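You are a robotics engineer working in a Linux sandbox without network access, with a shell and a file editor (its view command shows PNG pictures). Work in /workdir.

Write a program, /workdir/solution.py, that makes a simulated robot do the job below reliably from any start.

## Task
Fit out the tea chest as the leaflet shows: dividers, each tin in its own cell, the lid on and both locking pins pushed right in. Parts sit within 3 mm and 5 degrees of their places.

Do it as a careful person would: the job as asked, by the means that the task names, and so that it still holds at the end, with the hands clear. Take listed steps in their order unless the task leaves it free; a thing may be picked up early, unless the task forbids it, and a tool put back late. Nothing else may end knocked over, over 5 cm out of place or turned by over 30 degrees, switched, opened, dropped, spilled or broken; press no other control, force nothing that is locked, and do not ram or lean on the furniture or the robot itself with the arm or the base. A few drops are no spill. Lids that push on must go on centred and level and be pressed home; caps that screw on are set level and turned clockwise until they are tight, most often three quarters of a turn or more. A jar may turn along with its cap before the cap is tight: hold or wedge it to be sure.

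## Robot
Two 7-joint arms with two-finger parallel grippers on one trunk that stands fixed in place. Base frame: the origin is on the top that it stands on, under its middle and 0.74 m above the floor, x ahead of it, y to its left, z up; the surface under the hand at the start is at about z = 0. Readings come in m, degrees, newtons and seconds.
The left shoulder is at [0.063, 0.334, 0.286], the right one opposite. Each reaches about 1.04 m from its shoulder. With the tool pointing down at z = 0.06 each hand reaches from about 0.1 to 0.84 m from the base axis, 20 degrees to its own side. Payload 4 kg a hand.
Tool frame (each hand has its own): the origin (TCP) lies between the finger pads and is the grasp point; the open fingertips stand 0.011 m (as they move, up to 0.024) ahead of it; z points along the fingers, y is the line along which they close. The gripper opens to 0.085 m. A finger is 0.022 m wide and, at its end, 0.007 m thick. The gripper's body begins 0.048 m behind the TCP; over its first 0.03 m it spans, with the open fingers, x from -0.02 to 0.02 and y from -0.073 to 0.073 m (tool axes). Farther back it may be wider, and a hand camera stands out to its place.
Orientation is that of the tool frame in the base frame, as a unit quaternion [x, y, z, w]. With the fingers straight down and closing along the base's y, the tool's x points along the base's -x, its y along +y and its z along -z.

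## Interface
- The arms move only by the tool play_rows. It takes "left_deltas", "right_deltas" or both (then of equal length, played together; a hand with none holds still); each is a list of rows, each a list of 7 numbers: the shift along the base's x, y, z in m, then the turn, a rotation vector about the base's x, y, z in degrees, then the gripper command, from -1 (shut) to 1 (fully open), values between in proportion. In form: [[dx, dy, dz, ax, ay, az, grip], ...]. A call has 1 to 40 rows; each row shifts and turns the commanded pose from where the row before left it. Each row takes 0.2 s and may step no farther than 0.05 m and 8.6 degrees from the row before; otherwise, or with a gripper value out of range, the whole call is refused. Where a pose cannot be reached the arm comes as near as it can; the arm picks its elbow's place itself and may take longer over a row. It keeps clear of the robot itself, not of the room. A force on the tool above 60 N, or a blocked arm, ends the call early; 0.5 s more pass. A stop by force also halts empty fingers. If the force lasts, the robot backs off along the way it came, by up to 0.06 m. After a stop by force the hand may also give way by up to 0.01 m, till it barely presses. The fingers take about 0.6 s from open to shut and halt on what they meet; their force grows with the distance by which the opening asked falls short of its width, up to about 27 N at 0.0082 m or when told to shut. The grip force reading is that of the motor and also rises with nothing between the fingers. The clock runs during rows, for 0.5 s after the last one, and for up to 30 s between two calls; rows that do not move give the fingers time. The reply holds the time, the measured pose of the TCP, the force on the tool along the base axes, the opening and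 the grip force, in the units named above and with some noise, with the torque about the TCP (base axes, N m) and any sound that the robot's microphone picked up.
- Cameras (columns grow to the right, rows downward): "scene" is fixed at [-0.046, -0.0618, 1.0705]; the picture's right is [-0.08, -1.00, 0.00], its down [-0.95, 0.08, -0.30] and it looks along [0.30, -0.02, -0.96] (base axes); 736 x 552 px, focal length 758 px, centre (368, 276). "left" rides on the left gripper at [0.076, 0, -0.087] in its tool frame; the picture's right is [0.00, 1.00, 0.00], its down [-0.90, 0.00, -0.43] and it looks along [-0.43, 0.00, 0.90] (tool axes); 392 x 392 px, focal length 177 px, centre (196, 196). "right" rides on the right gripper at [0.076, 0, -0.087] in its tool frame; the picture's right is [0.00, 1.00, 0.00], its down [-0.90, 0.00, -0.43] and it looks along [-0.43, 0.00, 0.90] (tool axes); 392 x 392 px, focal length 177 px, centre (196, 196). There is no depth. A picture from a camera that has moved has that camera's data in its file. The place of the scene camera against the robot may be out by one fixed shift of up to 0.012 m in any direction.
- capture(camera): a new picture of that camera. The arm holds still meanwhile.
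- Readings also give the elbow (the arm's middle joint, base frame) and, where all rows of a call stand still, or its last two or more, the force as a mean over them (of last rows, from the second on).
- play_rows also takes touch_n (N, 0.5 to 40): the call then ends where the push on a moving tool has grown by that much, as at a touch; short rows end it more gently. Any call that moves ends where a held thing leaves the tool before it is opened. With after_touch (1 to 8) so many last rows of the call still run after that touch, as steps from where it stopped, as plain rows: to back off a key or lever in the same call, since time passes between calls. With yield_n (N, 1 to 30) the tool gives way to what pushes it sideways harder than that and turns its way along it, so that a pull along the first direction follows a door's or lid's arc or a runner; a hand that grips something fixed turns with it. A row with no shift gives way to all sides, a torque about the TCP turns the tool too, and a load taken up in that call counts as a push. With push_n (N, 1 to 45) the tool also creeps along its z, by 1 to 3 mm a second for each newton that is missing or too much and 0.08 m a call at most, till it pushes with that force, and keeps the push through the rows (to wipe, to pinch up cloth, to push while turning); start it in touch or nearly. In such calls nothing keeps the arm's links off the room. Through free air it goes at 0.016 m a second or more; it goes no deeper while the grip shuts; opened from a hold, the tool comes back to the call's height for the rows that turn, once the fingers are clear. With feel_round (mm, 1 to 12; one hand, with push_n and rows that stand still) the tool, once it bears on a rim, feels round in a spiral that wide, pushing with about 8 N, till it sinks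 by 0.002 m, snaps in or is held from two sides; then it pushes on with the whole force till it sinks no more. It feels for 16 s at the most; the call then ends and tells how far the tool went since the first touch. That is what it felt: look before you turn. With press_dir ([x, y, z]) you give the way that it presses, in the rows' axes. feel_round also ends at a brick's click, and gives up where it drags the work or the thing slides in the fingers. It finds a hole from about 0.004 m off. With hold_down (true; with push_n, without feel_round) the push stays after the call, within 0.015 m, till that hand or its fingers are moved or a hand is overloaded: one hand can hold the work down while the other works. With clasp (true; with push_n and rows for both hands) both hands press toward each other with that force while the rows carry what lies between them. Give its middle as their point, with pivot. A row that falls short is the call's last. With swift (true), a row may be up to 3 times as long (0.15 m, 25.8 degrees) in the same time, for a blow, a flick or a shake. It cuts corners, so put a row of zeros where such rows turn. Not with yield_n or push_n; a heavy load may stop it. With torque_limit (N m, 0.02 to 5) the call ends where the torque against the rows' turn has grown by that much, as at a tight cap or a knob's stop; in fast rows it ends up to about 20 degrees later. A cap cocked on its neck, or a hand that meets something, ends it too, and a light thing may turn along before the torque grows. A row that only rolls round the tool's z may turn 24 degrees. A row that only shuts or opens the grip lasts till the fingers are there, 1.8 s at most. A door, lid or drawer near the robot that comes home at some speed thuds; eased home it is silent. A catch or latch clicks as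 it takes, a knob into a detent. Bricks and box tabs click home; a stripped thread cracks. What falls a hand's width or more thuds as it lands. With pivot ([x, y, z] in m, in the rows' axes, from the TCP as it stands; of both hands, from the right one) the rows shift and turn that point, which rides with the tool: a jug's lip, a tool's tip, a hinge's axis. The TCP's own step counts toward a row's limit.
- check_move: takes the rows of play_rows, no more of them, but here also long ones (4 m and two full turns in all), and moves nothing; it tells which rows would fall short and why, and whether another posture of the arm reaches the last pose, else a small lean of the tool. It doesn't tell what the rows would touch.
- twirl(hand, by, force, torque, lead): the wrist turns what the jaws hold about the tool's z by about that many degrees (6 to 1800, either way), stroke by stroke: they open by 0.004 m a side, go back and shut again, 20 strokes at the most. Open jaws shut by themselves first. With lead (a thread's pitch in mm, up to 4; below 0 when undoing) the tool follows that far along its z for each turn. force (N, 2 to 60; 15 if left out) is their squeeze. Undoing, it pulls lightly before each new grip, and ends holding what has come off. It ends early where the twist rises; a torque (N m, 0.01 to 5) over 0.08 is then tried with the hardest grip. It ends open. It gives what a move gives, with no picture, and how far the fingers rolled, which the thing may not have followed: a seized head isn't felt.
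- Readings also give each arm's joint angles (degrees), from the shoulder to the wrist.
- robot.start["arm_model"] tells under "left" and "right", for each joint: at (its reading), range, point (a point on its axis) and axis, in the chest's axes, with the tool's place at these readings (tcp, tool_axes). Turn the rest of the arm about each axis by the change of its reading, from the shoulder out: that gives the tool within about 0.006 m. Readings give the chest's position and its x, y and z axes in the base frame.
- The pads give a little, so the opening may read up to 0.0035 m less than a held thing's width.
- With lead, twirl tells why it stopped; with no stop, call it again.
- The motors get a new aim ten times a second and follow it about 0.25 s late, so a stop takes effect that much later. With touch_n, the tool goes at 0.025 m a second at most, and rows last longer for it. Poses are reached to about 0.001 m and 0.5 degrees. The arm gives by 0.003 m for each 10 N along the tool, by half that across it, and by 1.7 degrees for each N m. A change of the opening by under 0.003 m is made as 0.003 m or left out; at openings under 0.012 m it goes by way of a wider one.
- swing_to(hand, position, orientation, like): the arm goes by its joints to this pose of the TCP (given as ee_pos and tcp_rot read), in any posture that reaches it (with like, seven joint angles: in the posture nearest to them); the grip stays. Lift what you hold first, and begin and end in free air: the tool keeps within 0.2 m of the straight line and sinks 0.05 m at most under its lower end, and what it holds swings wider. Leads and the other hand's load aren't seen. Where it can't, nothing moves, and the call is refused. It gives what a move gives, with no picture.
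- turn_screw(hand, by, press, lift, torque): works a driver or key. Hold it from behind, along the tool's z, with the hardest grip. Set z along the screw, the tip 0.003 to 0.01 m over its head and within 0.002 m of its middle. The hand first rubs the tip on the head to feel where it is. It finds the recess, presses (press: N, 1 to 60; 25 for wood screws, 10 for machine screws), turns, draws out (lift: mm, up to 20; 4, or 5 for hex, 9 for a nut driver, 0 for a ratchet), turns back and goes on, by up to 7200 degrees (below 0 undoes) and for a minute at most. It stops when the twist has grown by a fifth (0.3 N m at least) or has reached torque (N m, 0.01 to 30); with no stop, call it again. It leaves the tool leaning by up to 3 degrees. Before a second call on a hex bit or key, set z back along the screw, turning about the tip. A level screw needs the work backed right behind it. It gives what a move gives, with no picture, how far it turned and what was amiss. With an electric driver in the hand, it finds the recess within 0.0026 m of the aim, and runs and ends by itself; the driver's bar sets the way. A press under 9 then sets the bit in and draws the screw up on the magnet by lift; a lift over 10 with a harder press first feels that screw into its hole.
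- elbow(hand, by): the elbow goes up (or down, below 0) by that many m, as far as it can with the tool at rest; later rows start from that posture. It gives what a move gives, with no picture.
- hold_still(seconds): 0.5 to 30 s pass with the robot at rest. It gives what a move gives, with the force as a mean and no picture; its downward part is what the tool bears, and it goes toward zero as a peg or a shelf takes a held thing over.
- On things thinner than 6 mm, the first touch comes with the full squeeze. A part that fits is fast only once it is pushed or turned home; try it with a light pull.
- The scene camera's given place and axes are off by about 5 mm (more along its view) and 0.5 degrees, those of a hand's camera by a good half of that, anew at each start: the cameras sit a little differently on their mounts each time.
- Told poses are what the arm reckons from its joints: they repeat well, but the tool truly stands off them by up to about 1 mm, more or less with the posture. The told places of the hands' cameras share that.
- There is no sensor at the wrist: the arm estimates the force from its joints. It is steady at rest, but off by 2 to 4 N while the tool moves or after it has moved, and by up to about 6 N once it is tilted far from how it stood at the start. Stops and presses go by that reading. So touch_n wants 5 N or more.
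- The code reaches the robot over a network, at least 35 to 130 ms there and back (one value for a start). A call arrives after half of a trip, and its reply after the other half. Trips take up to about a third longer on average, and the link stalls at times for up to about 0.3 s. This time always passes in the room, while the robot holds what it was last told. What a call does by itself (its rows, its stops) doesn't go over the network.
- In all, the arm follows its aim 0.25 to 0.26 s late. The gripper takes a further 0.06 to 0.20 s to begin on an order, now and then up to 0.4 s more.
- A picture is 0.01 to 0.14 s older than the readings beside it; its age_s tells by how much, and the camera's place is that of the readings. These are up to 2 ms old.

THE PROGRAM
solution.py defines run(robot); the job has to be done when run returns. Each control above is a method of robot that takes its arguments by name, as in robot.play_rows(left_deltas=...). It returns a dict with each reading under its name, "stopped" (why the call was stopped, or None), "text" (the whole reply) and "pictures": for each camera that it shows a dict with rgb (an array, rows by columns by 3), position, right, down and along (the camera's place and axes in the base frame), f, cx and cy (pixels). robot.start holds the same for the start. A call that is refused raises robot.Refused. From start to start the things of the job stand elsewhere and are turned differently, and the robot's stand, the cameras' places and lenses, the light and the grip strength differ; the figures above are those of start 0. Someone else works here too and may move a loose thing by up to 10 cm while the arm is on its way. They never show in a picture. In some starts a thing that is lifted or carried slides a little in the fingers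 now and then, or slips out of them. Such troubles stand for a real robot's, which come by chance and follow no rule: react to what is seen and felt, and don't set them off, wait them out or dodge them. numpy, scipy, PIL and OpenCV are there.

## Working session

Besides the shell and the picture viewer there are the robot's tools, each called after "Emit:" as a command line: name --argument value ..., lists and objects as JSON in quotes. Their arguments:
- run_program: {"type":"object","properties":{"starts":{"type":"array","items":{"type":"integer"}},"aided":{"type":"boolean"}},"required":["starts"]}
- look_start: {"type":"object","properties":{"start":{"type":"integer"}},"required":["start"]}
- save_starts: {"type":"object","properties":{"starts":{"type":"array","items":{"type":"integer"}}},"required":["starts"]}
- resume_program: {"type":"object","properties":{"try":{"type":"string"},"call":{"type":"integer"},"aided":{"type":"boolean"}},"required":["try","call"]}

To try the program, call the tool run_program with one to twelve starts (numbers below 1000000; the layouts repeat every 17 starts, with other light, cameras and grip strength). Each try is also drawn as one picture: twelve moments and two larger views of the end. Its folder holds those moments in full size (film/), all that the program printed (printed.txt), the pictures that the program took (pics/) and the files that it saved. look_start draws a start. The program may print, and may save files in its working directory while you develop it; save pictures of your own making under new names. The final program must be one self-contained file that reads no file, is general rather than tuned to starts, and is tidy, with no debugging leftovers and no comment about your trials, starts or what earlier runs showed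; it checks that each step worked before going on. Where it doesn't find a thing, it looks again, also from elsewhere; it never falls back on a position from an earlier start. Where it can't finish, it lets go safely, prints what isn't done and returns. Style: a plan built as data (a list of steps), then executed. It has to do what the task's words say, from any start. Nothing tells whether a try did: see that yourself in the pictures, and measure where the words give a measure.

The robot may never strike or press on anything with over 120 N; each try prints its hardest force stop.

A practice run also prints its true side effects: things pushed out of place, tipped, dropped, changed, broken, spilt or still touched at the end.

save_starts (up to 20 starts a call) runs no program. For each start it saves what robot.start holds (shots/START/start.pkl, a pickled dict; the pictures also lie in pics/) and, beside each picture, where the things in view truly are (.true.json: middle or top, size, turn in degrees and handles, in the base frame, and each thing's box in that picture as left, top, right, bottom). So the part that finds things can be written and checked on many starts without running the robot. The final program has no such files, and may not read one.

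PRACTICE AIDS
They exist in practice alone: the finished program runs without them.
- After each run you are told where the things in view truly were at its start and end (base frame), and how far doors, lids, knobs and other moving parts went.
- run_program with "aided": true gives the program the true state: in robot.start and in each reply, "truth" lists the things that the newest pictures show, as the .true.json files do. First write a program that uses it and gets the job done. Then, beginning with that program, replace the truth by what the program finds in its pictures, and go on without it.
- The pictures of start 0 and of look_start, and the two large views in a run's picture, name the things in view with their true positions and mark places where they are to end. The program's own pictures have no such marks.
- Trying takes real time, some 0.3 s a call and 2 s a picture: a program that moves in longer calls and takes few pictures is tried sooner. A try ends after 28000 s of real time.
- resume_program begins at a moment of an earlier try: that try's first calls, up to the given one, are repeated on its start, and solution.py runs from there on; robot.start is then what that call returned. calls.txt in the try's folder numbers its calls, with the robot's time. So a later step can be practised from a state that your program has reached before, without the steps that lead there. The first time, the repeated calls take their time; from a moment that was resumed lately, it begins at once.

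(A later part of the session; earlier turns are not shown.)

```bash
cd /workdir && wc -l src/*.py && cat tmp/mk.sh
```

```text
   26 src/a_head.py
  145 src/b_geom.py
   57 src/c_hand.py
  132 src/d1_shapes.py
  348 src/d2_vision.py
   83 src/e_kin.py
  206 src/f_arm.py
  117 src/g_parts.py
  342 src/h_bench.py
  165 src/i_choose.py
  297 src/j_fit.py
 1918 total
#!/bin/bash
# mk.sh final | mk.sh dev [snapshot count]
cd /workdir
if [ "$1" = final ]; then cat src/*.py > solution.py
else cat src/*.py tmp/dev.py > solution.py; if [ -n "$2" ]; then echo "RESUME='/workdir/$2'; COUNT=${3:-99}" >> solution.py; else echo "RESUME=None" >> solution.py; fi; fi
python3 -c "exec(compile(open('solution.py').read(),'solution.py','exec'))" && wc -l solution.py
```

```bash
cd /workdir && cat src/a_head.py src/b_geom.py src/c_hand.py src/d1_shapes.py
```

```text
"""Fits out the tea chest: four dividers, nine tins, the lid and two locking pins.

All places come from the hand cameras. One arm works while the other is parked overhead.
Lengths are in metres and angles in degrees unless a name or comment says otherwise.
"""
from collections import namedtuple
from contextlib import suppress
from copy import copy
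from functools import lru_cache
from itertools import islice, product
from typing import NamedTuple

import cv2
import numpy as np
from scipy.linalg import block_diag
from scipy.sparse import csr_matrix
from scipy.spatial.transform import Rotation

MM = 0.001
EX, EY, EZ = np.eye(3)
CORNERS = np.array(list(product((-1, 1), repeat=3)))
HANDS = ("left", "right")


class Setback(Exception):
    """An attempt went wrong in a way that a fresh look and another attempt may mend."""


# ---------------------------------------------------------------- geometry

def unit(v):
    v = np.asarray(v, float)
    return v / (np.linalg.norm(v, axis=-1, keepdims=True) + 1e-12)


def turn(axis, degrees):
    return Rotation.from_rotvec(unit(axis) * np.radians(degrees)).as_matrix()


def pose(p=(0, 0, 0), R=np.eye(3)):
    p, R = np.asarray(p, float), np.asarray(R, float)
    T = np.zeros(np.broadcast_shapes(p.shape[:-1], R.shape[:-2]) + (4, 4))
    T[..., :3, :3], T[..., :3, 3], T[..., 3, 3] = R, p, 1
    return T


def inv(T):
    Rt = np.swapaxes(T[..., :3, :3], -1, -2)
    return pose(-(Rt @ T[..., :3, 3:])[..., 0], Rt)


def apply(T, points):
    """Points moved by one pose, or by each pose of a stack."""
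    shift = T[..., None, :3, 3] if np.ndim(points) > 1 else T[..., :3, 3]
    return np.asarray(points, float) @ np.swapaxes(T[..., :3, :3], -1, -2) + shift


def twist(x):
    """The pose made of a shift x[:3] and a rotation vector x[3:] in radians."""
    x = np.array(x, float)
    return pose(x[..., :3], Rotation.from_rotvec(x[..., 3:]).as_matrix())


def untwist(T):
    return np.concatenate([T[..., :3, 3], Rotation.from_matrix(T[..., :3, :3]).as_rotvec()], -1)


def apart(A, B):
    """The distance and the angle between two poses."""
    x = untwist(inv(A) @ B)
    return np.linalg.norm(x[..., :3], axis=-1), np.degrees(np.linalg.norm(x[..., 3:], axis=-1))


def raised(T, height):
    return pose(np.multiply.outer(height, EZ)) @ T


def tilt(T):
    """How far the fingers at a tool pose point away from straight down."""
    return np.degrees(np.arccos(np.clip(-T[..., 2, 2], -1, 1)))


def nearest(poses, T):
    """Of some poses, the one that is turned most like T."""
    return poses[apart(T, poses)[1].argmin()]


def heading(T):
    return np.degrees(np.arctan2(T[1, 0], T[0, 0]))


def levelled(T, z):
    return pose([T[0, 3], T[1, 3], z], turn(EZ, heading(T)))


def downward(yaw):
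    """The tool's rotation with the fingers straight down."""
    return turn(EZ, yaw) @ np.diag([-1.0, 1.0, -1.0])


Box = namedtuple("Box", "T half radius", defaults=(0.0,))


def block(lo, hi, scale=MM):
    lo, hi = np.multiply(lo, scale), np.multiply(hi, scale)
    return Box(pose((lo + hi) / 2), np.abs(hi - lo) / 2)


def capsule(a, b, radius):
    axis = np.subtract(b, a)
    R = Rotation.align_vectors([unit(axis)], [EZ])[0].as_matrix()
    return Box(pose(np.add(a, b) / 2, R), EZ * np.linalg.norm(axis) / 2, radius)


def moved(T, boxes):
    return [Box(T @ box.T, box.half, box.radius) for box in boxes]


def distance(box, points):
    d = np.abs((points - box.T[:3, 3]) @ box.T[:3, :3]) - box.half
    outside = np.maximum(d, 0)
    return np.sqrt(np.einsum("...i,...i", outside, outside)) + np.minimum(d.max(-1), 0) - box.radius


def least_distance(boxes, points):
    least = np.full(len(points), np.inf)
    for box in boxes:
        np.minimum(least, distance(box, points), out=least)
    return least


def clearance(centres, radii, boxes, enough=0.04):
    """For each set of balls in centres[..., n, 3], the least room that the boxes leave it."""
    least = np.full(centres.shape[:-2], enough)
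    flat = centres.reshape(-1, *centres.shape[-2:])
    lo, hi = flat.min(0), flat.max(0)
    reach = np.linalg.norm(hi - lo, axis=1) / 2 + radii + enough
    for box in boxes:
        near = distance(box, (lo + hi) / 2) < reach
        if near.any():
            least = np.minimum(least, (distance(box, centres[..., near, :]) - radii[near]).min(-1))
    return least


def hidden(points, eye, boxes, shrink=0.2 * MM):
    """Which points have a box between them and the eye."""
    result = np.zeros(points.shape[:-1], bool)
    for box in boxes:
        start = (points - box.T[:3, 3]) @ box.T[:3, :3]
        ray = (eye - points) @ box.T[:3, :3] + 1e-12
        half = box.half + box.radius - shrink
        a, b = (-half - start) / ray, (half - start) / ray
        enter, leave = np.minimum(a, b).max(-1), np.maximum(a, b).min(-1)
        result |= (leave > np.maximum(enter, 0)) & (enter < 1)
    return result


def lowest(T, balls):
    """The height of the lowest point of a body made of balls, at one pose or at each of a stack."""
    return (T[..., 2, :3] @ balls[:, :3].T - balls[:, 3]).min(-1) + T[..., 2, 3]


def skin(boxes, step):
    """Balls of no radius over the surfaces of the boxes."""
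    balls = []
    for box in boxes:
        half = box.half + box.radius
        grid = np.array(list(product(*[np.linspace(-h, h, 2 + int(2 * h / step)) for h in half])))
        grid = apply(box.T, grid[np.isclose(np.abs(grid), half).any(1)])
        balls.append(np.c_[grid, np.zeros(len(grid))])
    return np.vstack(balls)


# ---------------------------------------------------------------- the robot's body

FULL_GAP = 85 * MM
PALM = [block((-20, -75, -105), (20, 75, -28)), block((40, -45, -175), (103, 45, -80)),
        capsule((0, 0, -0.12), (0, 0, -0.31), 0.046)]
MAST = [capsule((0, 0, 0), (0, 0, 0.06), 0.048), block((-110, -28, 75), (78, 28, 118)),
        capsule((0, 0, 0.1), (-0.15, -0.02, 0.71), 0.025), capsule((-0.12, -0.06, 0.82), (-0.12, 0.04, 0.82), 0.08)]


def fingertip(gap):
    """How far the fingertips stand ahead of the TCP at this opening."""
    link = 56.5 * MM
    return 11 * MM + 0.913 * (np.sqrt(link ** 2 - (gap / 2 - 5 * MM) ** 2) - np.sqrt(link ** 2 - (37.5 * MM) ** 2))


def finger_boxes(gap):
    """Pads and finger backs in the tool frame."""
    y, z = gap / 2 / MM, fingertip(gap) / MM
    return [box for s in (1, -1) for box in (block((-11, s * y, z - 37.5), (11, s * (y + 7), z)),
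                                             block((-7.5, s * (y + 7), z - 40), (7.5, s * (y + 14), z - 6)))]


@lru_cache(maxsize=None)
def linkage_balls(gap_mm):
    """Balls (x, y, z, radius) that fill the hand behind its fingers, in the tool frame."""
    y, z, shut = gap_mm / 2, fingertip(gap_mm * MM) / MM, 1 - gap_mm / 85
    knuckle, joint = np.array([y + 7.5, z - 44]), np.array([y + 26, z - 50])
    crank = np.array([62 + 12 * shut - 17 * shut ** 2, -92 + 24 * shut])
    links = [(knuckle, joint, 4, (-7, 7), 7.5), (joint, crank, 6, (-7, 7), 8),
             (knuckle, (12.7, -83), 7, (-13, 0, 13), 7), ((0, -68), (20, -70), 3, (-5, 5), 17),
             ((0, -95), (25, -95), 2, (-8, 8), 28), ((0, -158), (30, -158), 3, (40, 62), 19)]
    balls = [(x, s * p[0], p[1], r) for a, b, n, xs, r in links
             for p in np.linspace(a, b, n) for x in xs for s in (1, -1)]
    balls += [(0, 0, back, 43) for back in range(-125, -311, -23)]
    balls += [(79, 0, -102, 24), (50, 0, -118, 14)]
    return np.array(balls) * MM


@lru_cache(maxsize=None)
def _hand_balls(gap_mm):
    return np.vstack([skin(finger_boxes(gap_mm * MM), 5.6 * MM), linkage_balls(gap_mm)])


def hand_balls(gap):
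    return _hand_balls(int(round(gap / MM)))


def room_for(poses, balls, boxes, enough=0.04):
    """The clearance of a body made of balls at each of the poses."""
    poses = np.asarray(poses)
    if poses.ndim == 2:
        return float(room_for(poses[None], balls, boxes, enough)[0])
    parts = [clearance(apply(poses[i:i + 64], balls[:, :3]), balls[:, 3], boxes, enough)
             for i in range(0, len(poses), 64)]
    return np.concatenate(parts) if parts else np.zeros(0)


# ---------------------------------------------------------------- what the parts look like

Colour = namedtuple("Colour", "hue spread saturation value")
COLOURS = {
    "red": Colour(2, 12, (0.3, 2), (0.25, 9)), "orange": Colour(21, 8, (0.58, 2), (0.4, 9)),
    "yellow": Colour(48, 8, (0.58, 2), (0.3, 9)), "green": Colour(113, 19, (0.24, 2), (0.15, 9)),
    "blue": Colour(221, 16, (0.33, 2), (0.25, 9)), "purple": Colour(270, 22, (0.2, 2), (0.15, 9)),
    "pink": Colour(338, 14, (0.18, 0.52), (0.25, 9)), "black": Colour(0, 999, (-1, 0.4), (-1, 0.42)),
    "white": Colour(0, 999, (-1, 0.16), (0.42, 9)), "walnut": Colour(21, 12, (0.22, 2), (-1, 0.85)),
    "maple": Colour(39, 10, (0.17, 0.68), (0.3, 9)), "ivory": Colour(43, 18, (0.07, 0.34), (0.1, 9)),
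    "brass": Colour(46, 9, (0.5, 2), (0.25, 9)), "mat": Colour(148, 17, (0.17, 2), (0.15, 9)),
}

Edges = namedtuple("Edges", "points tangents faces smooth lengths")
Shape = namedtuple("Shape", "edges solids hull core middle symmetries rests girth")
ALONG_X = pose(R=np.array([EY, EZ, EX]).T)
ALONG_Y = pose(R=np.array([EX, EZ, -EY]).T)


def rectangle(x, y, rounding=0.0):
    angles = np.radians([0, 30, 60, 90] if rounding else [0])
    corner = np.c_[np.cos(angles), np.sin(angles)] * rounding + (x - rounding, y - rounding)
    return np.vstack([corner, corner[::-1] * (-1, 1), -corner, corner[::-1] * (1, -1)])


def circle(radius):
    angles = np.radians(np.arange(0, 360, 20))
    return radius * np.c_[np.cos(angles), np.sin(angles)]


def mirrored(half):
    return np.vstack([half, np.array(half[::-1]) * (-1, 1)])


def prism(outline, lo, hi, step, frame=np.eye(4), rims=(-1, 1), hollow=False):
    """Rows of samples along the edges of a prism, given in mm with an anticlockwise outline.

    A row holds the point, the tangent, the normals of the two faces that meet there, whether
    they meet smoothly (so that only a silhouette shows) and the length that the sample stands for.
    """
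    corners = np.c_[outline, np.zeros(len(outline))]
    ends = np.roll(corners, -1, 0)
    sides = np.cross(unit(ends - corners), EZ) * (-1 if hollow else 1)
    lines = []
    for a, b, side, before in zip(corners, ends, sides, np.roll(sides, 1, 0)):
        lines.append((a + lo * EZ, a + hi * EZ, side, before, side @ before > 0.8))
        for rim in rims:
            z = (hi if rim > 0 else lo) * EZ
            lines.append((a + z, b + z, side, EZ if hollow else rim * EZ, False))
    rows, R = [], frame[:3, :3]
    for a, b, one, other, smooth in lines:
        length = np.linalg.norm(b - a)
        count = max(1, round(length / step))
        for t in (np.arange(count) + 0.5) / count:
            rows.append([*apply(frame, (a + t * (b - a)) * MM), *R @ unit(b - a), *R @ one, *R @ other,
                         smooth, length / count * MM])
    return np.array(rows)


def make_shape(prisms, solids, symmetries, rests, girth, core=None):
    """Rests are the ways the shape may lie on the plane z = 0; girth is about half its width.

    The core is a region that nothing else can take up, even if the pose is a little off.
    """
    rows = np.vstack(prisms)
    rows = rows[np.random.default_rng(0).permutation(len(rows))]
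    edges = Edges(rows[:, :3], rows[:, 3:6], rows[:, 6:12].reshape(-1, 2, 3), rows[:, 12] > 0, rows[:, 13])
    lying = [pose(-EZ * (edges.points @ R[2]).min(), R) for R in rests]
    core = skin([Box(solids[0].T, np.maximum(solids[0].half - 4.5 * MM, MM / 10))] if core is None else core, 3 * MM)
    return Shape(edges, solids, skin(solids, 12 * MM), core[:, :3], edges.points.mean(0), pose(R=symmetries),
                 np.array(lying), girth * MM)


def patch(half_length, lines, normal):
    """Points with their normal, on lines along x that pass through the given (y, z)."""
    return np.array([[x * MM, y * MM, z * MM, *normal] for y, z in lines
                     for x in np.linspace(-half_length, half_length, 12)])


LEVEL, HALF_TURN = np.eye(3), turn(EZ, 180)
CHEST_RIM, CHEST_FLOOR, LID_SEAT, LID_HEIGHT, KNOB_TOP = 56.5, 10, 40, 41.5, 69
LID_HALF = np.array([78.5, 93.5])
HOLE_HEIGHT = 8.1
TIN_HALF = np.array([23.5, 18.5, 31.5])
PIN_HEAD, PIN_SHANK, PIN_RADIUS, PIN_OVER_CRADLE = 15, 12, 6, 2.9


def make_chest():
    quarter = np.array([(65, 24.5), (68, 24.5), (68, 30.5), (65, 30.5), (65, 80),
                        (25.5, 80), (25.5, 83), (19.5, 83), (19.5, 80)])
    half = mirrored(quarter)
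    walls = [block((sx * x0, sy * y0, 0), (sx * x, sy * y, z))
             for x, y, z in ((72, 87, CHEST_RIM), (78.5, 93.5, 38))
             for sx, sy, x0, y0 in ((1, 1, 68, -y), (-1, 1, 68, -y), (1, 1, -x, 83), (1, -1, -x, 83))]
    prisms = [prism(rectangle(78.5, 93.5), 0, 38, 8), prism(rectangle(72, 87), 38, CHEST_RIM, 6, rims=[1]),
              prism(np.vstack([half, -half]), CHEST_RIM - 6, CHEST_RIM, 7, rims=[1], hollow=True)]
    return make_shape(prisms, walls + [block((-72, -87, 0), (72, 87, CHEST_FLOOR))], [LEVEL, HALF_TURN], [LEVEL], 60)


def make_divider(half_length, slot, slots_up):
    foot = [(half_length - 1.5, -20), (half_length, -13), (half_length, 20)]
    if slots_up:
        half = foot + [(slot + 5.6, 20), (slot + 3, 15), (slot + 3, 0), (slot - 3, 0), (slot - 3, 20)]
    else:
        half = [(slot - 4.5, -20), (slot - 2.7, -15), (slot - 2.7, 0), (slot + 2.7, 0), (slot + 2.7, -15),
                (slot + 4.5, -20)] + foot
    return make_shape([prism(mirrored(half), -2.3, 2.3, 6, ALONG_Y)],
                      [block((-half_length, -2.3, -20), (half_length, 2.3, 20))], [LEVEL, HALF_TURN],
                      [LEVEL, turn(EX, 90), turn(EX, 45), turn(EX, -45)], 12, [block((-12, -0.1, -15), (12, 0.1, 15))])


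CHEST = make_chest()
LONG_DIVIDER = make_divider(82, 27.5, True)
SHORT_DIVIDER = make_divider(67, 22.5, False)
TIN = make_shape([prism(rectangle(23, 18.2, 5.3), -29.8, 31.2, 5)], [block(-TIN_HALF, TIN_HALF)],
                 [LEVEL, HALF_TURN], [LEVEL] + [turn(axis, a) for axis in (EX, EY) for a in (90, 22, -22, 48, -48)], 15)
TIN_PRINTED = np.vstack([patch(13, [(y, 31) for y in (-2, 0, 2)], EZ)]
                        + [patch(14, [(18.2 * s, z) for z in (-26, -24, -18, -16)], s * EY) for s in (1, -1)])
TIN_PLAIN = np.vstack([patch(13, [(y, -30) for y in (-2, 0, 2)], -EZ), patch(13, [(-11, 31), (11, 31)], EZ)]
                      + [patch(14, [(18.2 * s, z) for z in (26, 24, 18, 16)], s * EY) for s in (1, -1)])
LID = make_shape([prism(rectangle(*LID_HALF), 0, LID_HEIGHT, 7), prism(circle(13), 56, 65, 5, rims=[])],
                 [block((*-LID_HALF, 0), (*LID_HALF, LID_HEIGHT)), block((-12, -12, LID_HEIGHT), (12, 12, KNOB_TOP))],
                 [LEVEL, HALF_TURN], [LEVEL], 60, [block((-72, -87, LID_HEIGHT - 3), (72, 87, LID_HEIGHT - 2))])
SHUT_CHEST = make_shape([prism(rectangle(*LID_HALF), 0, LID_SEAT + LID_HEIGHT, 7)],
                        [block((*-LID_HALF, 0), (*LID_HALF, LID_SEAT + LID_HEIGHT))], [LEVEL, HALF_TURN], [LEVEL], 60)
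PIN = make_shape([prism(circle(PIN_RADIUS), 0, PIN_HEAD, 2.5, ALONG_X),
                  prism(circle(3), 2.5 - PIN_SHANK, 0, 2.5, ALONG_X, rims=[]),
                  prism(circle(1), -PIN_SHANK, 0.5 - PIN_SHANK, 2.5, ALONG_X, rims=[-1])],
                 [block((0, -4.5, -4.5), (PIN_HEAD, 4.5, 4.5)), block((-PIN_SHANK, -0.5, -0.5), (0, 0.5, 0.5))],
                 [turn(EX, roll) for roll in range(-30, 31, 5)], [LEVEL], 5)
```

```bash
cd /workdir && cat src/d2_vision.py
```

```text
# ---------------------------------------------------------------- fitting shapes to pictures

Evidence = namedtuple("Evidence", "owner by_part by_camera outline offset strength length")
Found = namedtuple("Found", "T support seen")
LOOSE = np.array([0.02, 0.02, 0.02, 0.3, 0.3, 0.3])
ON_ITS_SIDE = np.array([0.02, 0.02, 0.02, 1e-3, 0.05, 0.3])
FLAT = np.array([0.02, 0.02, 1e-4, 2e-4, 2e-4, 0.3])
ONE_VIEW = np.array([0.02, 0.02, 0.02, 2e-3, 2e-3, 0.03])
SEARCH = ((14, 400), (11, 120), (8, 50), (6, 24), (4, 12), (3, 8), (2, 8), (1.5, 8))
POLISH = ((4, 8), (3, 8), (2, 8), (1.5, 8), (1.5, 8))
TAPS = np.linspace(-1.5, 1.5, 19)
FAR = 9.0
SWELL = 0.6
SURE = 0.3


def band(values, lo, hi, softness):
    return np.clip(np.minimum(values - lo, hi - values) / softness + 0.5, 0, 1)


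def lookup(image, uv, interpolation=cv2.INTER_LINEAR):
    """An image's values at any array of pixel positions."""
    flat = uv.reshape(-1, 2).astype(np.float32)
    padded = np.vstack([flat, np.zeros((1024 - len(flat) % 1024, 2), np.float32)]).reshape(-1, 1024, 2)
    values = cv2.remap(image, padded, None, interpolation, borderMode=cv2.BORDER_REPLICATE)
    return values.reshape(-1, *image.shape[2:])[:len(flat)].reshape(uv.shape[:-1] + image.shape[2:])


def told_pose(picture):
    axes = np.array([picture[key] for key in ("right", "down", "along")]).T
    return pose(picture["position"], Rotation.from_matrix(axes).as_matrix())


class Camera:
    """A hand camera: how it truly sits against its told place, and its colour cast."""

    def __init__(self, mount):
        self.mount, self.correction = mount, np.eye(4)
        self.greys = []

    def balanced(self, rgb):
        """The picture scaled so that the bare table is about (1, 1, 1)."""
        pixels = cv2.blur(rgb, (3, 3))[::3, ::3].reshape(-1, 3).astype(np.float32)
        brightest = pixels.max(1)
        grey = pixels[(pixels.min(1) > 0.75 * brightest) & (brightest > 80) & (brightest < 250)]
        if len(grey) > len(pixels) / 8 or not self.greys:
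            self.greys.append(np.median(grey if len(grey) else pixels, 0))
        return rgb.astype(np.float32) / np.median(self.greys, 0).astype(np.float32)


class View:
    """One picture, with the furniture and the parts of the robot that stood in its way."""

    def __init__(self, picture, camera, tool, gap, blockers):
        self.told, self.camera, self.tool, self.gap = told_pose(picture), camera, tool, gap
        self.blockers = blockers + moved(tool, finger_boxes(gap))
        self.f, self.centre = picture["f"], np.array([picture["cx"], picture["cy"]]) - 0.5
        self.rgb = camera.balanced(np.asarray(picture["rgb"]))
        self.size = np.array(self.rgb.shape[1::-1])
        self.hsv = cv2.cvtColor(cv2.GaussianBlur(self.rgb, (0, 0), 0.8), cv2.COLOR_RGB2HSV)
        self.slopes, self.backdrop = {}, None

    @property
    def T(self):
        return self.told @ self.camera.correction

    def bearing(self, point):
        """The direction from a point to the camera."""
        return unit(self.T[:3, 3] - point)

    def pixels(self, local):
        return self.f * local[..., :2] / np.maximum(local[..., 2:], 1e-3) + self.centre

    def project(self, points):
        local = apply(inv(self.T), points)
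        return self.pixels(local), local[..., 2]

    def likeness(self, colour):
        """How well each pixel suits a colour, from 0 to 1."""
        hue, spread, saturation, value = COLOURS[colour]
        h, s, v = cv2.split(self.hsv)
        return (band((h - hue + 180) % 360 - 180, -spread, spread, 6) * band(s, *saturation, 0.08)
                * band(v, *value, 0.12))

    def slope(self, blur):
        """The colour gradient's products xx, xy and yy, in units of the picture's grain."""
        if blur not in self.slopes:
            smooth = np.sqrt(self.rgb + 0.05)
            smooth = cv2.GaussianBlur(cv2.medianBlur(smooth, 5) if blur > 1 else smooth, (0, 0), blur)
            gx, gy = (cv2.Sobel(smooth, -1, *order, ksize=1) for order in ((1, 0), (0, 1)))
            products = np.dstack([(gx * gx).sum(2), (gx * gy).sum(2), (gy * gy).sum(2)])
            self.slopes[blur] = products / np.median(products[..., 0] + products[..., 2])
        return self.slopes[blur]

    def draw_depths(self, depths, boxes):
        for box in moved(inv(self.T), boxes):
            half = box.half + box.radius * 0.9
            corners = apply(box.T, CORNERS * half)
            if corners[:, 2].max() < 0.02:
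                continue
            uv = self.pixels(corners)
            (u0, v0), (u1, v1) = np.clip([uv.min(0), uv.max(0) + 2], 0, self.size).astype(int)
            u, v = ((np.arange(a, b) - c) / self.f for a, b, c in zip((u0, v0), (u1, v1), self.centre))
            enter, leave = np.float32(0), np.float32(np.inf)
            for axis, h in zip(box.T[:3, :3].T, half):
                ray = np.add.outer(np.float32(v * axis[1]), np.float32(u * axis[0] + axis[2])) + 1e-12
                a, b = np.float32(axis @ box.T[:3, 3] - h) / ray, np.float32(axis @ box.T[:3, 3] + h) / ray
                enter, leave = np.maximum(enter, np.minimum(a, b)), np.minimum(leave, np.maximum(a, b))
            patch = depths[v0:v1, u0:u1]
            np.minimum(patch, enter, out=patch, where=(leave > enter) & (enter > 0))
        return depths

    def depths(self, boxes):
        """The depth of the nearest known thing at each pixel, with a small margin round each."""
        if self.backdrop is None:
            self.backdrop = self.draw_depths(np.full(self.size[::-1], FAR, np.float32), self.blockers)
            balls = linkage_balls(round(self.gap / MM))
            for (u, v), z, radius in zip(*self.project(apply(self.tool, balls[:, :3])), balls[:, 3]):
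                if z > 0.03 and radius < 0.02:
                    cv2.circle(self.backdrop, (int(u), int(v)), int(self.f * radius / z), 0, -1)
        return cv2.erode(self.draw_depths(self.backdrop.copy(), boxes), np.ones((3, 3), np.uint8))

    def shows(self, uv, depth, depths):
        inside = (depth > 0.02) & (uv > 3).all(-1) & (uv < self.size - 4).all(-1)
        return inside & (lookup(depths, uv, cv2.INTER_NEAREST) > depth - 3 * MM)


class Sight:
    """A view made ready for finding one colour among known things."""

    def __init__(self, view, colour, boxes):
        self.view, self.depths, self.likeness = view, view.depths(boxes), view.likeness(colour)
        self.layers = {}

    def layer(self, blur):
        if blur not in self.layers:
            self.layers[blur] = np.dstack([self.view.slope(blur), cv2.GaussianBlur(self.likeness, (0, 0), blur)])
        return self.layers[blur]

    def evidence(self, shape, poses, reach):
        """For each edge sample in sight, how far off the best picture edge lies within reach pixels."""
        view = self.view
        count = max(70, len(shape.edges.points) * 8 // max(8, len(poses)))
        points, tangents, faces, smooth, lengths = (column[:count] for column in shape.edges)
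        relative = inv(view.T) @ poses
        eyes = inv(relative)[:, :3, 3]
        facing = np.einsum("hi,mki->hmk", eyes, faces) > np.einsum("mi,mki->mk", points, faces)
        outline = facing[..., 0] != facing[..., 1]
        owner, k = np.nonzero(outline | (facing[..., 0] & ~smooth))
        R = relative[owner, :3, :3]
        local = np.einsum("nij,nj->ni", R, points[k]) + relative[owner, :3, 3]
        uv = view.pixels(local)
        ok = view.shows(uv, local[:, 2], self.depths)
        if len(shape.solids) > 1:
            ok &= ~hidden(points[k], eyes[owner], shape.solids)
        owner, k, R, local, uv = owner[ok], k[ok], R[ok], local[ok], uv[ok]

        across = np.cross(tangents[k], unit(eyes[owner] - points[k]))
        length = lengths[k] * np.linalg.norm(across, axis=1) * view.f / local[:, 2] * len(shape.edges.points) / len(points)
        across = unit(across) * np.where(np.einsum("ni,nki->n", across, faces[k]) < 0, -1, 1)[:, None]
        seen_across = np.einsum("nij,nj->ni", R, across)
        normal = unit(seen_across[:, :2])
        gain = view.f / (local[:, 2:] * np.linalg.norm(seen_across[:, :2], axis=1, keepdims=True) + 1e-9)
        return Evidence(owner, gain * np.c_[across, np.cross(points[k], across)],
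                        -gain * np.c_[seen_across, np.cross(local, seen_across)], outline[owner, k],
                        *self.best_edge(uv, normal, outline[owner, k], reach), length)

    def best_edge(self, uv, normal, outline, reach):
        """Searches along each outward normal for an edge with the part's colour on its inner side."""
        span = max(reach, 3)
        taps = (TAPS * span).astype(np.float32)
        layer = self.layer(0.8 if reach < 5 else 1.3 if reach < 10 else 2.0)
        xx, xy, yy, likeness = np.moveaxis(lookup(layer, uv[:, None] + taps[:, None] * normal[:, None]), -1, 0)
        nx, ny = normal.T[:, :, None].astype(np.float32)
        power = (nx * nx * xx + 2 * nx * ny * xy + ny * ny * yy)
        clean = np.maximum(0, 3 * power - 2 * (xx + yy))[:, 3:-3]
        inner, outer = likeness[:, :-6], likeness[:, 6:]
        suits = np.where(outline[:, None], inner * (1 - 0.55 * outer), 0.45 * np.minimum(inner, outer))
        peak = (power[:, 3:-3] >= power[:, 2:-4]) & (power[:, 3:-3] > power[:, 4:-2])
        response = peak * clean / (clean + 6) * (0.12 + 0.88 * suits)
        best = (response * np.exp(-0.5 * (taps[3:-3] / (0.7 * reach)) ** 2)).argmax(1)
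        each = np.arange(len(uv))
        a, b, c = (np.sqrt(np.maximum(power[each, best + i], 0)) for i in (2, 3, 4))
        nudge = np.clip(0.5 * (a - c) / np.minimum(a - 2 * b + c, -1e-6), -0.5, 0.5)
        return taps[best + 3] + nudge * (taps[1] - taps[0]), response[each, best]


def trust(evidence, reach):
    return evidence.length * evidence.strength / (1 + (2.5 * evidence.offset / reach) ** 2) / reach ** 2


def fit(shape, poses, sights, stages=POLISH, freedom=LOOSE):
    """Draws each pose onto the edges in the pictures, and returns the best ones in order.

    A stage is (reach in pixels, poses kept). Freedom tells how far a pose may stray, along and
    about the shape's own axes, or is the matrix of that prior. A seventh unknown is how far
    the lens makes outlines swell.
    """
    poses = np.array(poses).reshape(-1, 4, 4)
    strayed = np.zeros((len(poses), 7))
    prior = block_diag(np.diag(freedom ** -2.0) if freedom.ndim == 1 else freedom, SWELL ** -2)
    for reach, keep in stages:
        found = Evidence(*map(np.concatenate, zip(*[sight.evidence(shape, poses, reach) for sight in sights])))
        total = csr_matrix((np.ones(len(found.owner)), (found.owner, np.arange(len(found.owner)))),
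                           (len(poses), len(found.owner)))
        J = np.c_[found.by_part, found.outline]
        weighted = J * trust(found, reach)[:, None]
        normal = (total @ (weighted[:, :, None] * J[:, None, :]).reshape(-1, 49)).reshape(-1, 7, 7) + prior
        step = np.linalg.solve(normal, (total @ (weighted * found.offset[:, None]) - strayed @ prior)[..., None])[..., 0]
        left = found.offset - np.einsum("ni,ni->n", J, step[found.owner])
        seen = total @ found.length
        support = total @ (found.length * found.strength * np.exp(-0.5 * (left / (0.3 * reach + 0.3)) ** 2))
        support = support / (seen + 0.15 * seen.max() + 1e-9) * 1.15
        order = np.argsort(-support)[:keep]
        step[:, 6] = 0
        poses, strayed = (poses @ twist(step[:, :6]))[order], (strayed + step)[order]
    return [Found(*values) for values in zip(poses, support[order], seen[order])]


def weight(found):
    """The length of edge that speaks for a fit, less what would be matched by chance."""
    return (found.support - 0.15) * found.seen


def scattered(T, step, heights=(0,)):
    """Poses all round one. Parallel edges close together can hold a single fit in the wrong place."""
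    shifts = step * np.array(list(product((0, -1, 1, -2, 2), (0, -1, 1, -2, 2), heights)))
    return pose(shifts) @ T


def calibrate(camera, shape, T, sights):
    """Corrects a camera's mount from views all round a level shape. Returns the shape's pose and the mean support.

    The shape is first fitted to each view alone, and the pose and mount then made to agree with those fits.
    """
    def seen(poses, reach):
        return [sight.evidence(shape, own[None], reach) for sight, own in zip(sights, poses)]

    def solve(J, offsets, weights):
        step = np.linalg.solve(J.T * weights @ J + prior, J.T * weights @ offsets - prior @ strayed)
        return step, offsets - J @ step

    prior = np.diag(np.r_[FLAT, 0.003, 0.003, 0.007, [0.006] * 3] ** -2.0)
    strayed = np.r_[np.zeros(6), untwist(camera.correction)]
    alone = [fit(shape, scattered(T, 4 * MM, (0, -2, 2)), [sight], SEARCH[2:], ONE_VIEW)[0].T for sight in sights]
    for reach in (None, 3, 2, 2, 1.5, 1.5):
        poses = [T] * len(sights) if reach else alone
        each = seen(poses, reach or 2)
        found = Evidence(*map(np.concatenate, zip(*each)))
        J = np.c_[found.by_part, found.by_camera]
        offsets = found.offset - np.concatenate([e.by_part @ untwist(inv(own) @ T) for e, own in zip(each, poses)])
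        weights = trust(found, reach or 2)
        step, left = solve(J, offsets, weights)
        for scale in () if reach else (4, 3, 2, 1, 1):
            step, left = solve(J, offsets, weights / (1 + (left / scale) ** 2))
        strayed += step
        T, camera.correction = T @ twist(step[:6]), camera.correction @ twist(step[6:])
    return T, found.length * found.strength @ np.exp(-0.5 * (left / 0.75) ** 2) / found.length.sum()


def votes(sights, maps, points, radius):
    """How much each point looks like the middle of a patch of that radius in all of the maps."""
    total, count = np.zeros(len(points)), np.zeros(len(points))
    for sight, image in zip(sights, maps):
        view, table = sight.view, cv2.integral(image)
        uv, depth = view.project(points)
        ok = view.shows(uv, depth - radius, sight.depths)
        means = []
        for scale in (1, 3):
            half = (scale * radius * view.f / depth[ok])[:, None]
            (u0, v0), (u1, v1) = (np.clip(uv[ok] + 1 + s * half + (s > 0), 0, view.size).astype(int).T for s in (-1, 1))
            means.append((table[v1, u1] - table[v0, u1] - table[v1, u0] + table[v0, u0]) / ((u1 - u0) * (v1 - v0)))
        weight = np.minimum(1, 0.3 / depth[ok]) ** 2
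        total[ok] += weight * np.sqrt(np.maximum(0, means[0] - 0.8 * means[1]))
        count[ok] += weight
    return total / (count + 0.4)


def dark_print(sight):
    """Where dark print stands on a pale ground: all that tells a white thing from the table."""
    grey = cv2.GaussianBlur(sight.view.rgb.mean(2), (0, 0), 0.7)
    ground = cv2.morphologyEx(grey, cv2.MORPH_CLOSE, np.ones((9, 9)))
    pale = cv2.erode(cv2.morphologyEx(sight.likeness, cv2.MORPH_CLOSE, np.ones((3, 3))), np.ones((7, 7)))
    dark = cv2.morphologyEx(cv2.blur(1 - grey / (ground + 0.02), (3, 3)), cv2.MORPH_OPEN, np.ones((3, 3)))
    unexplained = cv2.erode(sight.depths, np.ones((9, 9))) >= FAR
    return unexplained * pale * np.clip(14 * dark - 0.5, 0, 1)


def lettering(T, sights):
    """How much more print shows where a tin at this pose has print than where it is plain."""
    means = []
    for patches in (TIN_PRINTED, TIN_PLAIN):
        points, normals = apply(T, patches[:, :3]), patches[:, 3:] @ T[:3, :3].T
        total, count = 0.0, 3.0
        for sight in sights:
            uv, depth = sight.view.project(points)
            facing = np.einsum("ni,ni->n", normals, sight.view.bearing(points))
            weight = sight.view.shows(uv, depth, sight.depths) * np.clip(facing - 0.25, 0, 1) * (0.2 / depth) ** 2
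            xx, _, yy = lookup(sight.view.slope(0.8), uv).T
            total, count = total + weight @ ((xx + yy) / (xx + yy + 12)), count + weight.sum()
        means.append(total / count)
    return means[0] - means[1]


def peaks(points, scores, spacing, count):
    chosen, scores = [], scores.copy()
    while len(chosen) < count and scores.max() > 0.08:
        chosen.append(points[scores.argmax()])
        scores[np.linalg.norm((points - chosen[-1])[:, :2], axis=1) < spacing] = 0
    return chosen


def guesses(shape, point, ground):
    """Poses of a shape lying in any way with its middle over a point, and level all round it."""
    poses = pose(R=[turn(EZ, yaw) for yaw in range(0, 180, 18)])[:, None] @ shape.rests
    poses[..., :2, 3] += point[:2] - apply(poses, shape.middle)[..., :2]
    ring = pose(np.array([turn(EZ, angle) @ EX * min(0.7 * shape.girth, 0.025) for angle in range(0, 360, 60)]))
    return raised(np.vstack([*poses, *(ring[:, None] @ poses[:, 0])]), ground + 5 * MM)


def settled(shape, T, slack):
    """The pose set square if it lies on a face to within slack degrees, and lifted out of the table."""
    up = T[2, :3]
    face = np.eye(3)[np.abs(up).argmax()] * np.sign(up[np.abs(up).argmax()])
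    if up @ face > np.cos(np.radians(slack)):
        T = T @ pose(shape.middle) @ twist([0, 0, 0, *np.cross(face, up)]) @ pose(-shape.middle)
    return raised(T, max(0, -lowest(T, shape.hull)))


def filled(shape, T, sights):
    """The share of a pose's inside that shows the colour sought."""
    box = shape.solids[0]
    points = apply(T @ box.T, np.random.default_rng(0).uniform(-0.95, 0.95, (150, 3)) * box.half)
    shares = []
    for sight in sights:
        uv, depth = sight.view.project(points)
        shares.append(lookup(sight.likeness, uv[sight.view.shows(uv, depth, sight.depths)]))
    shares = np.concatenate(shares)
    return shares.sum() / (len(shares) + 10)


def colour_share(colour, points, normal, views):
    """The share of some points on a flat face that shows a colour, over the views that face it."""
    shares = [lookup(view.likeness(colour), view.project(points)[0]).mean()
              for view in views if view.bearing(points[0]) @ normal > 0.3]
    return np.mean(shares) if shares else 0.0
```

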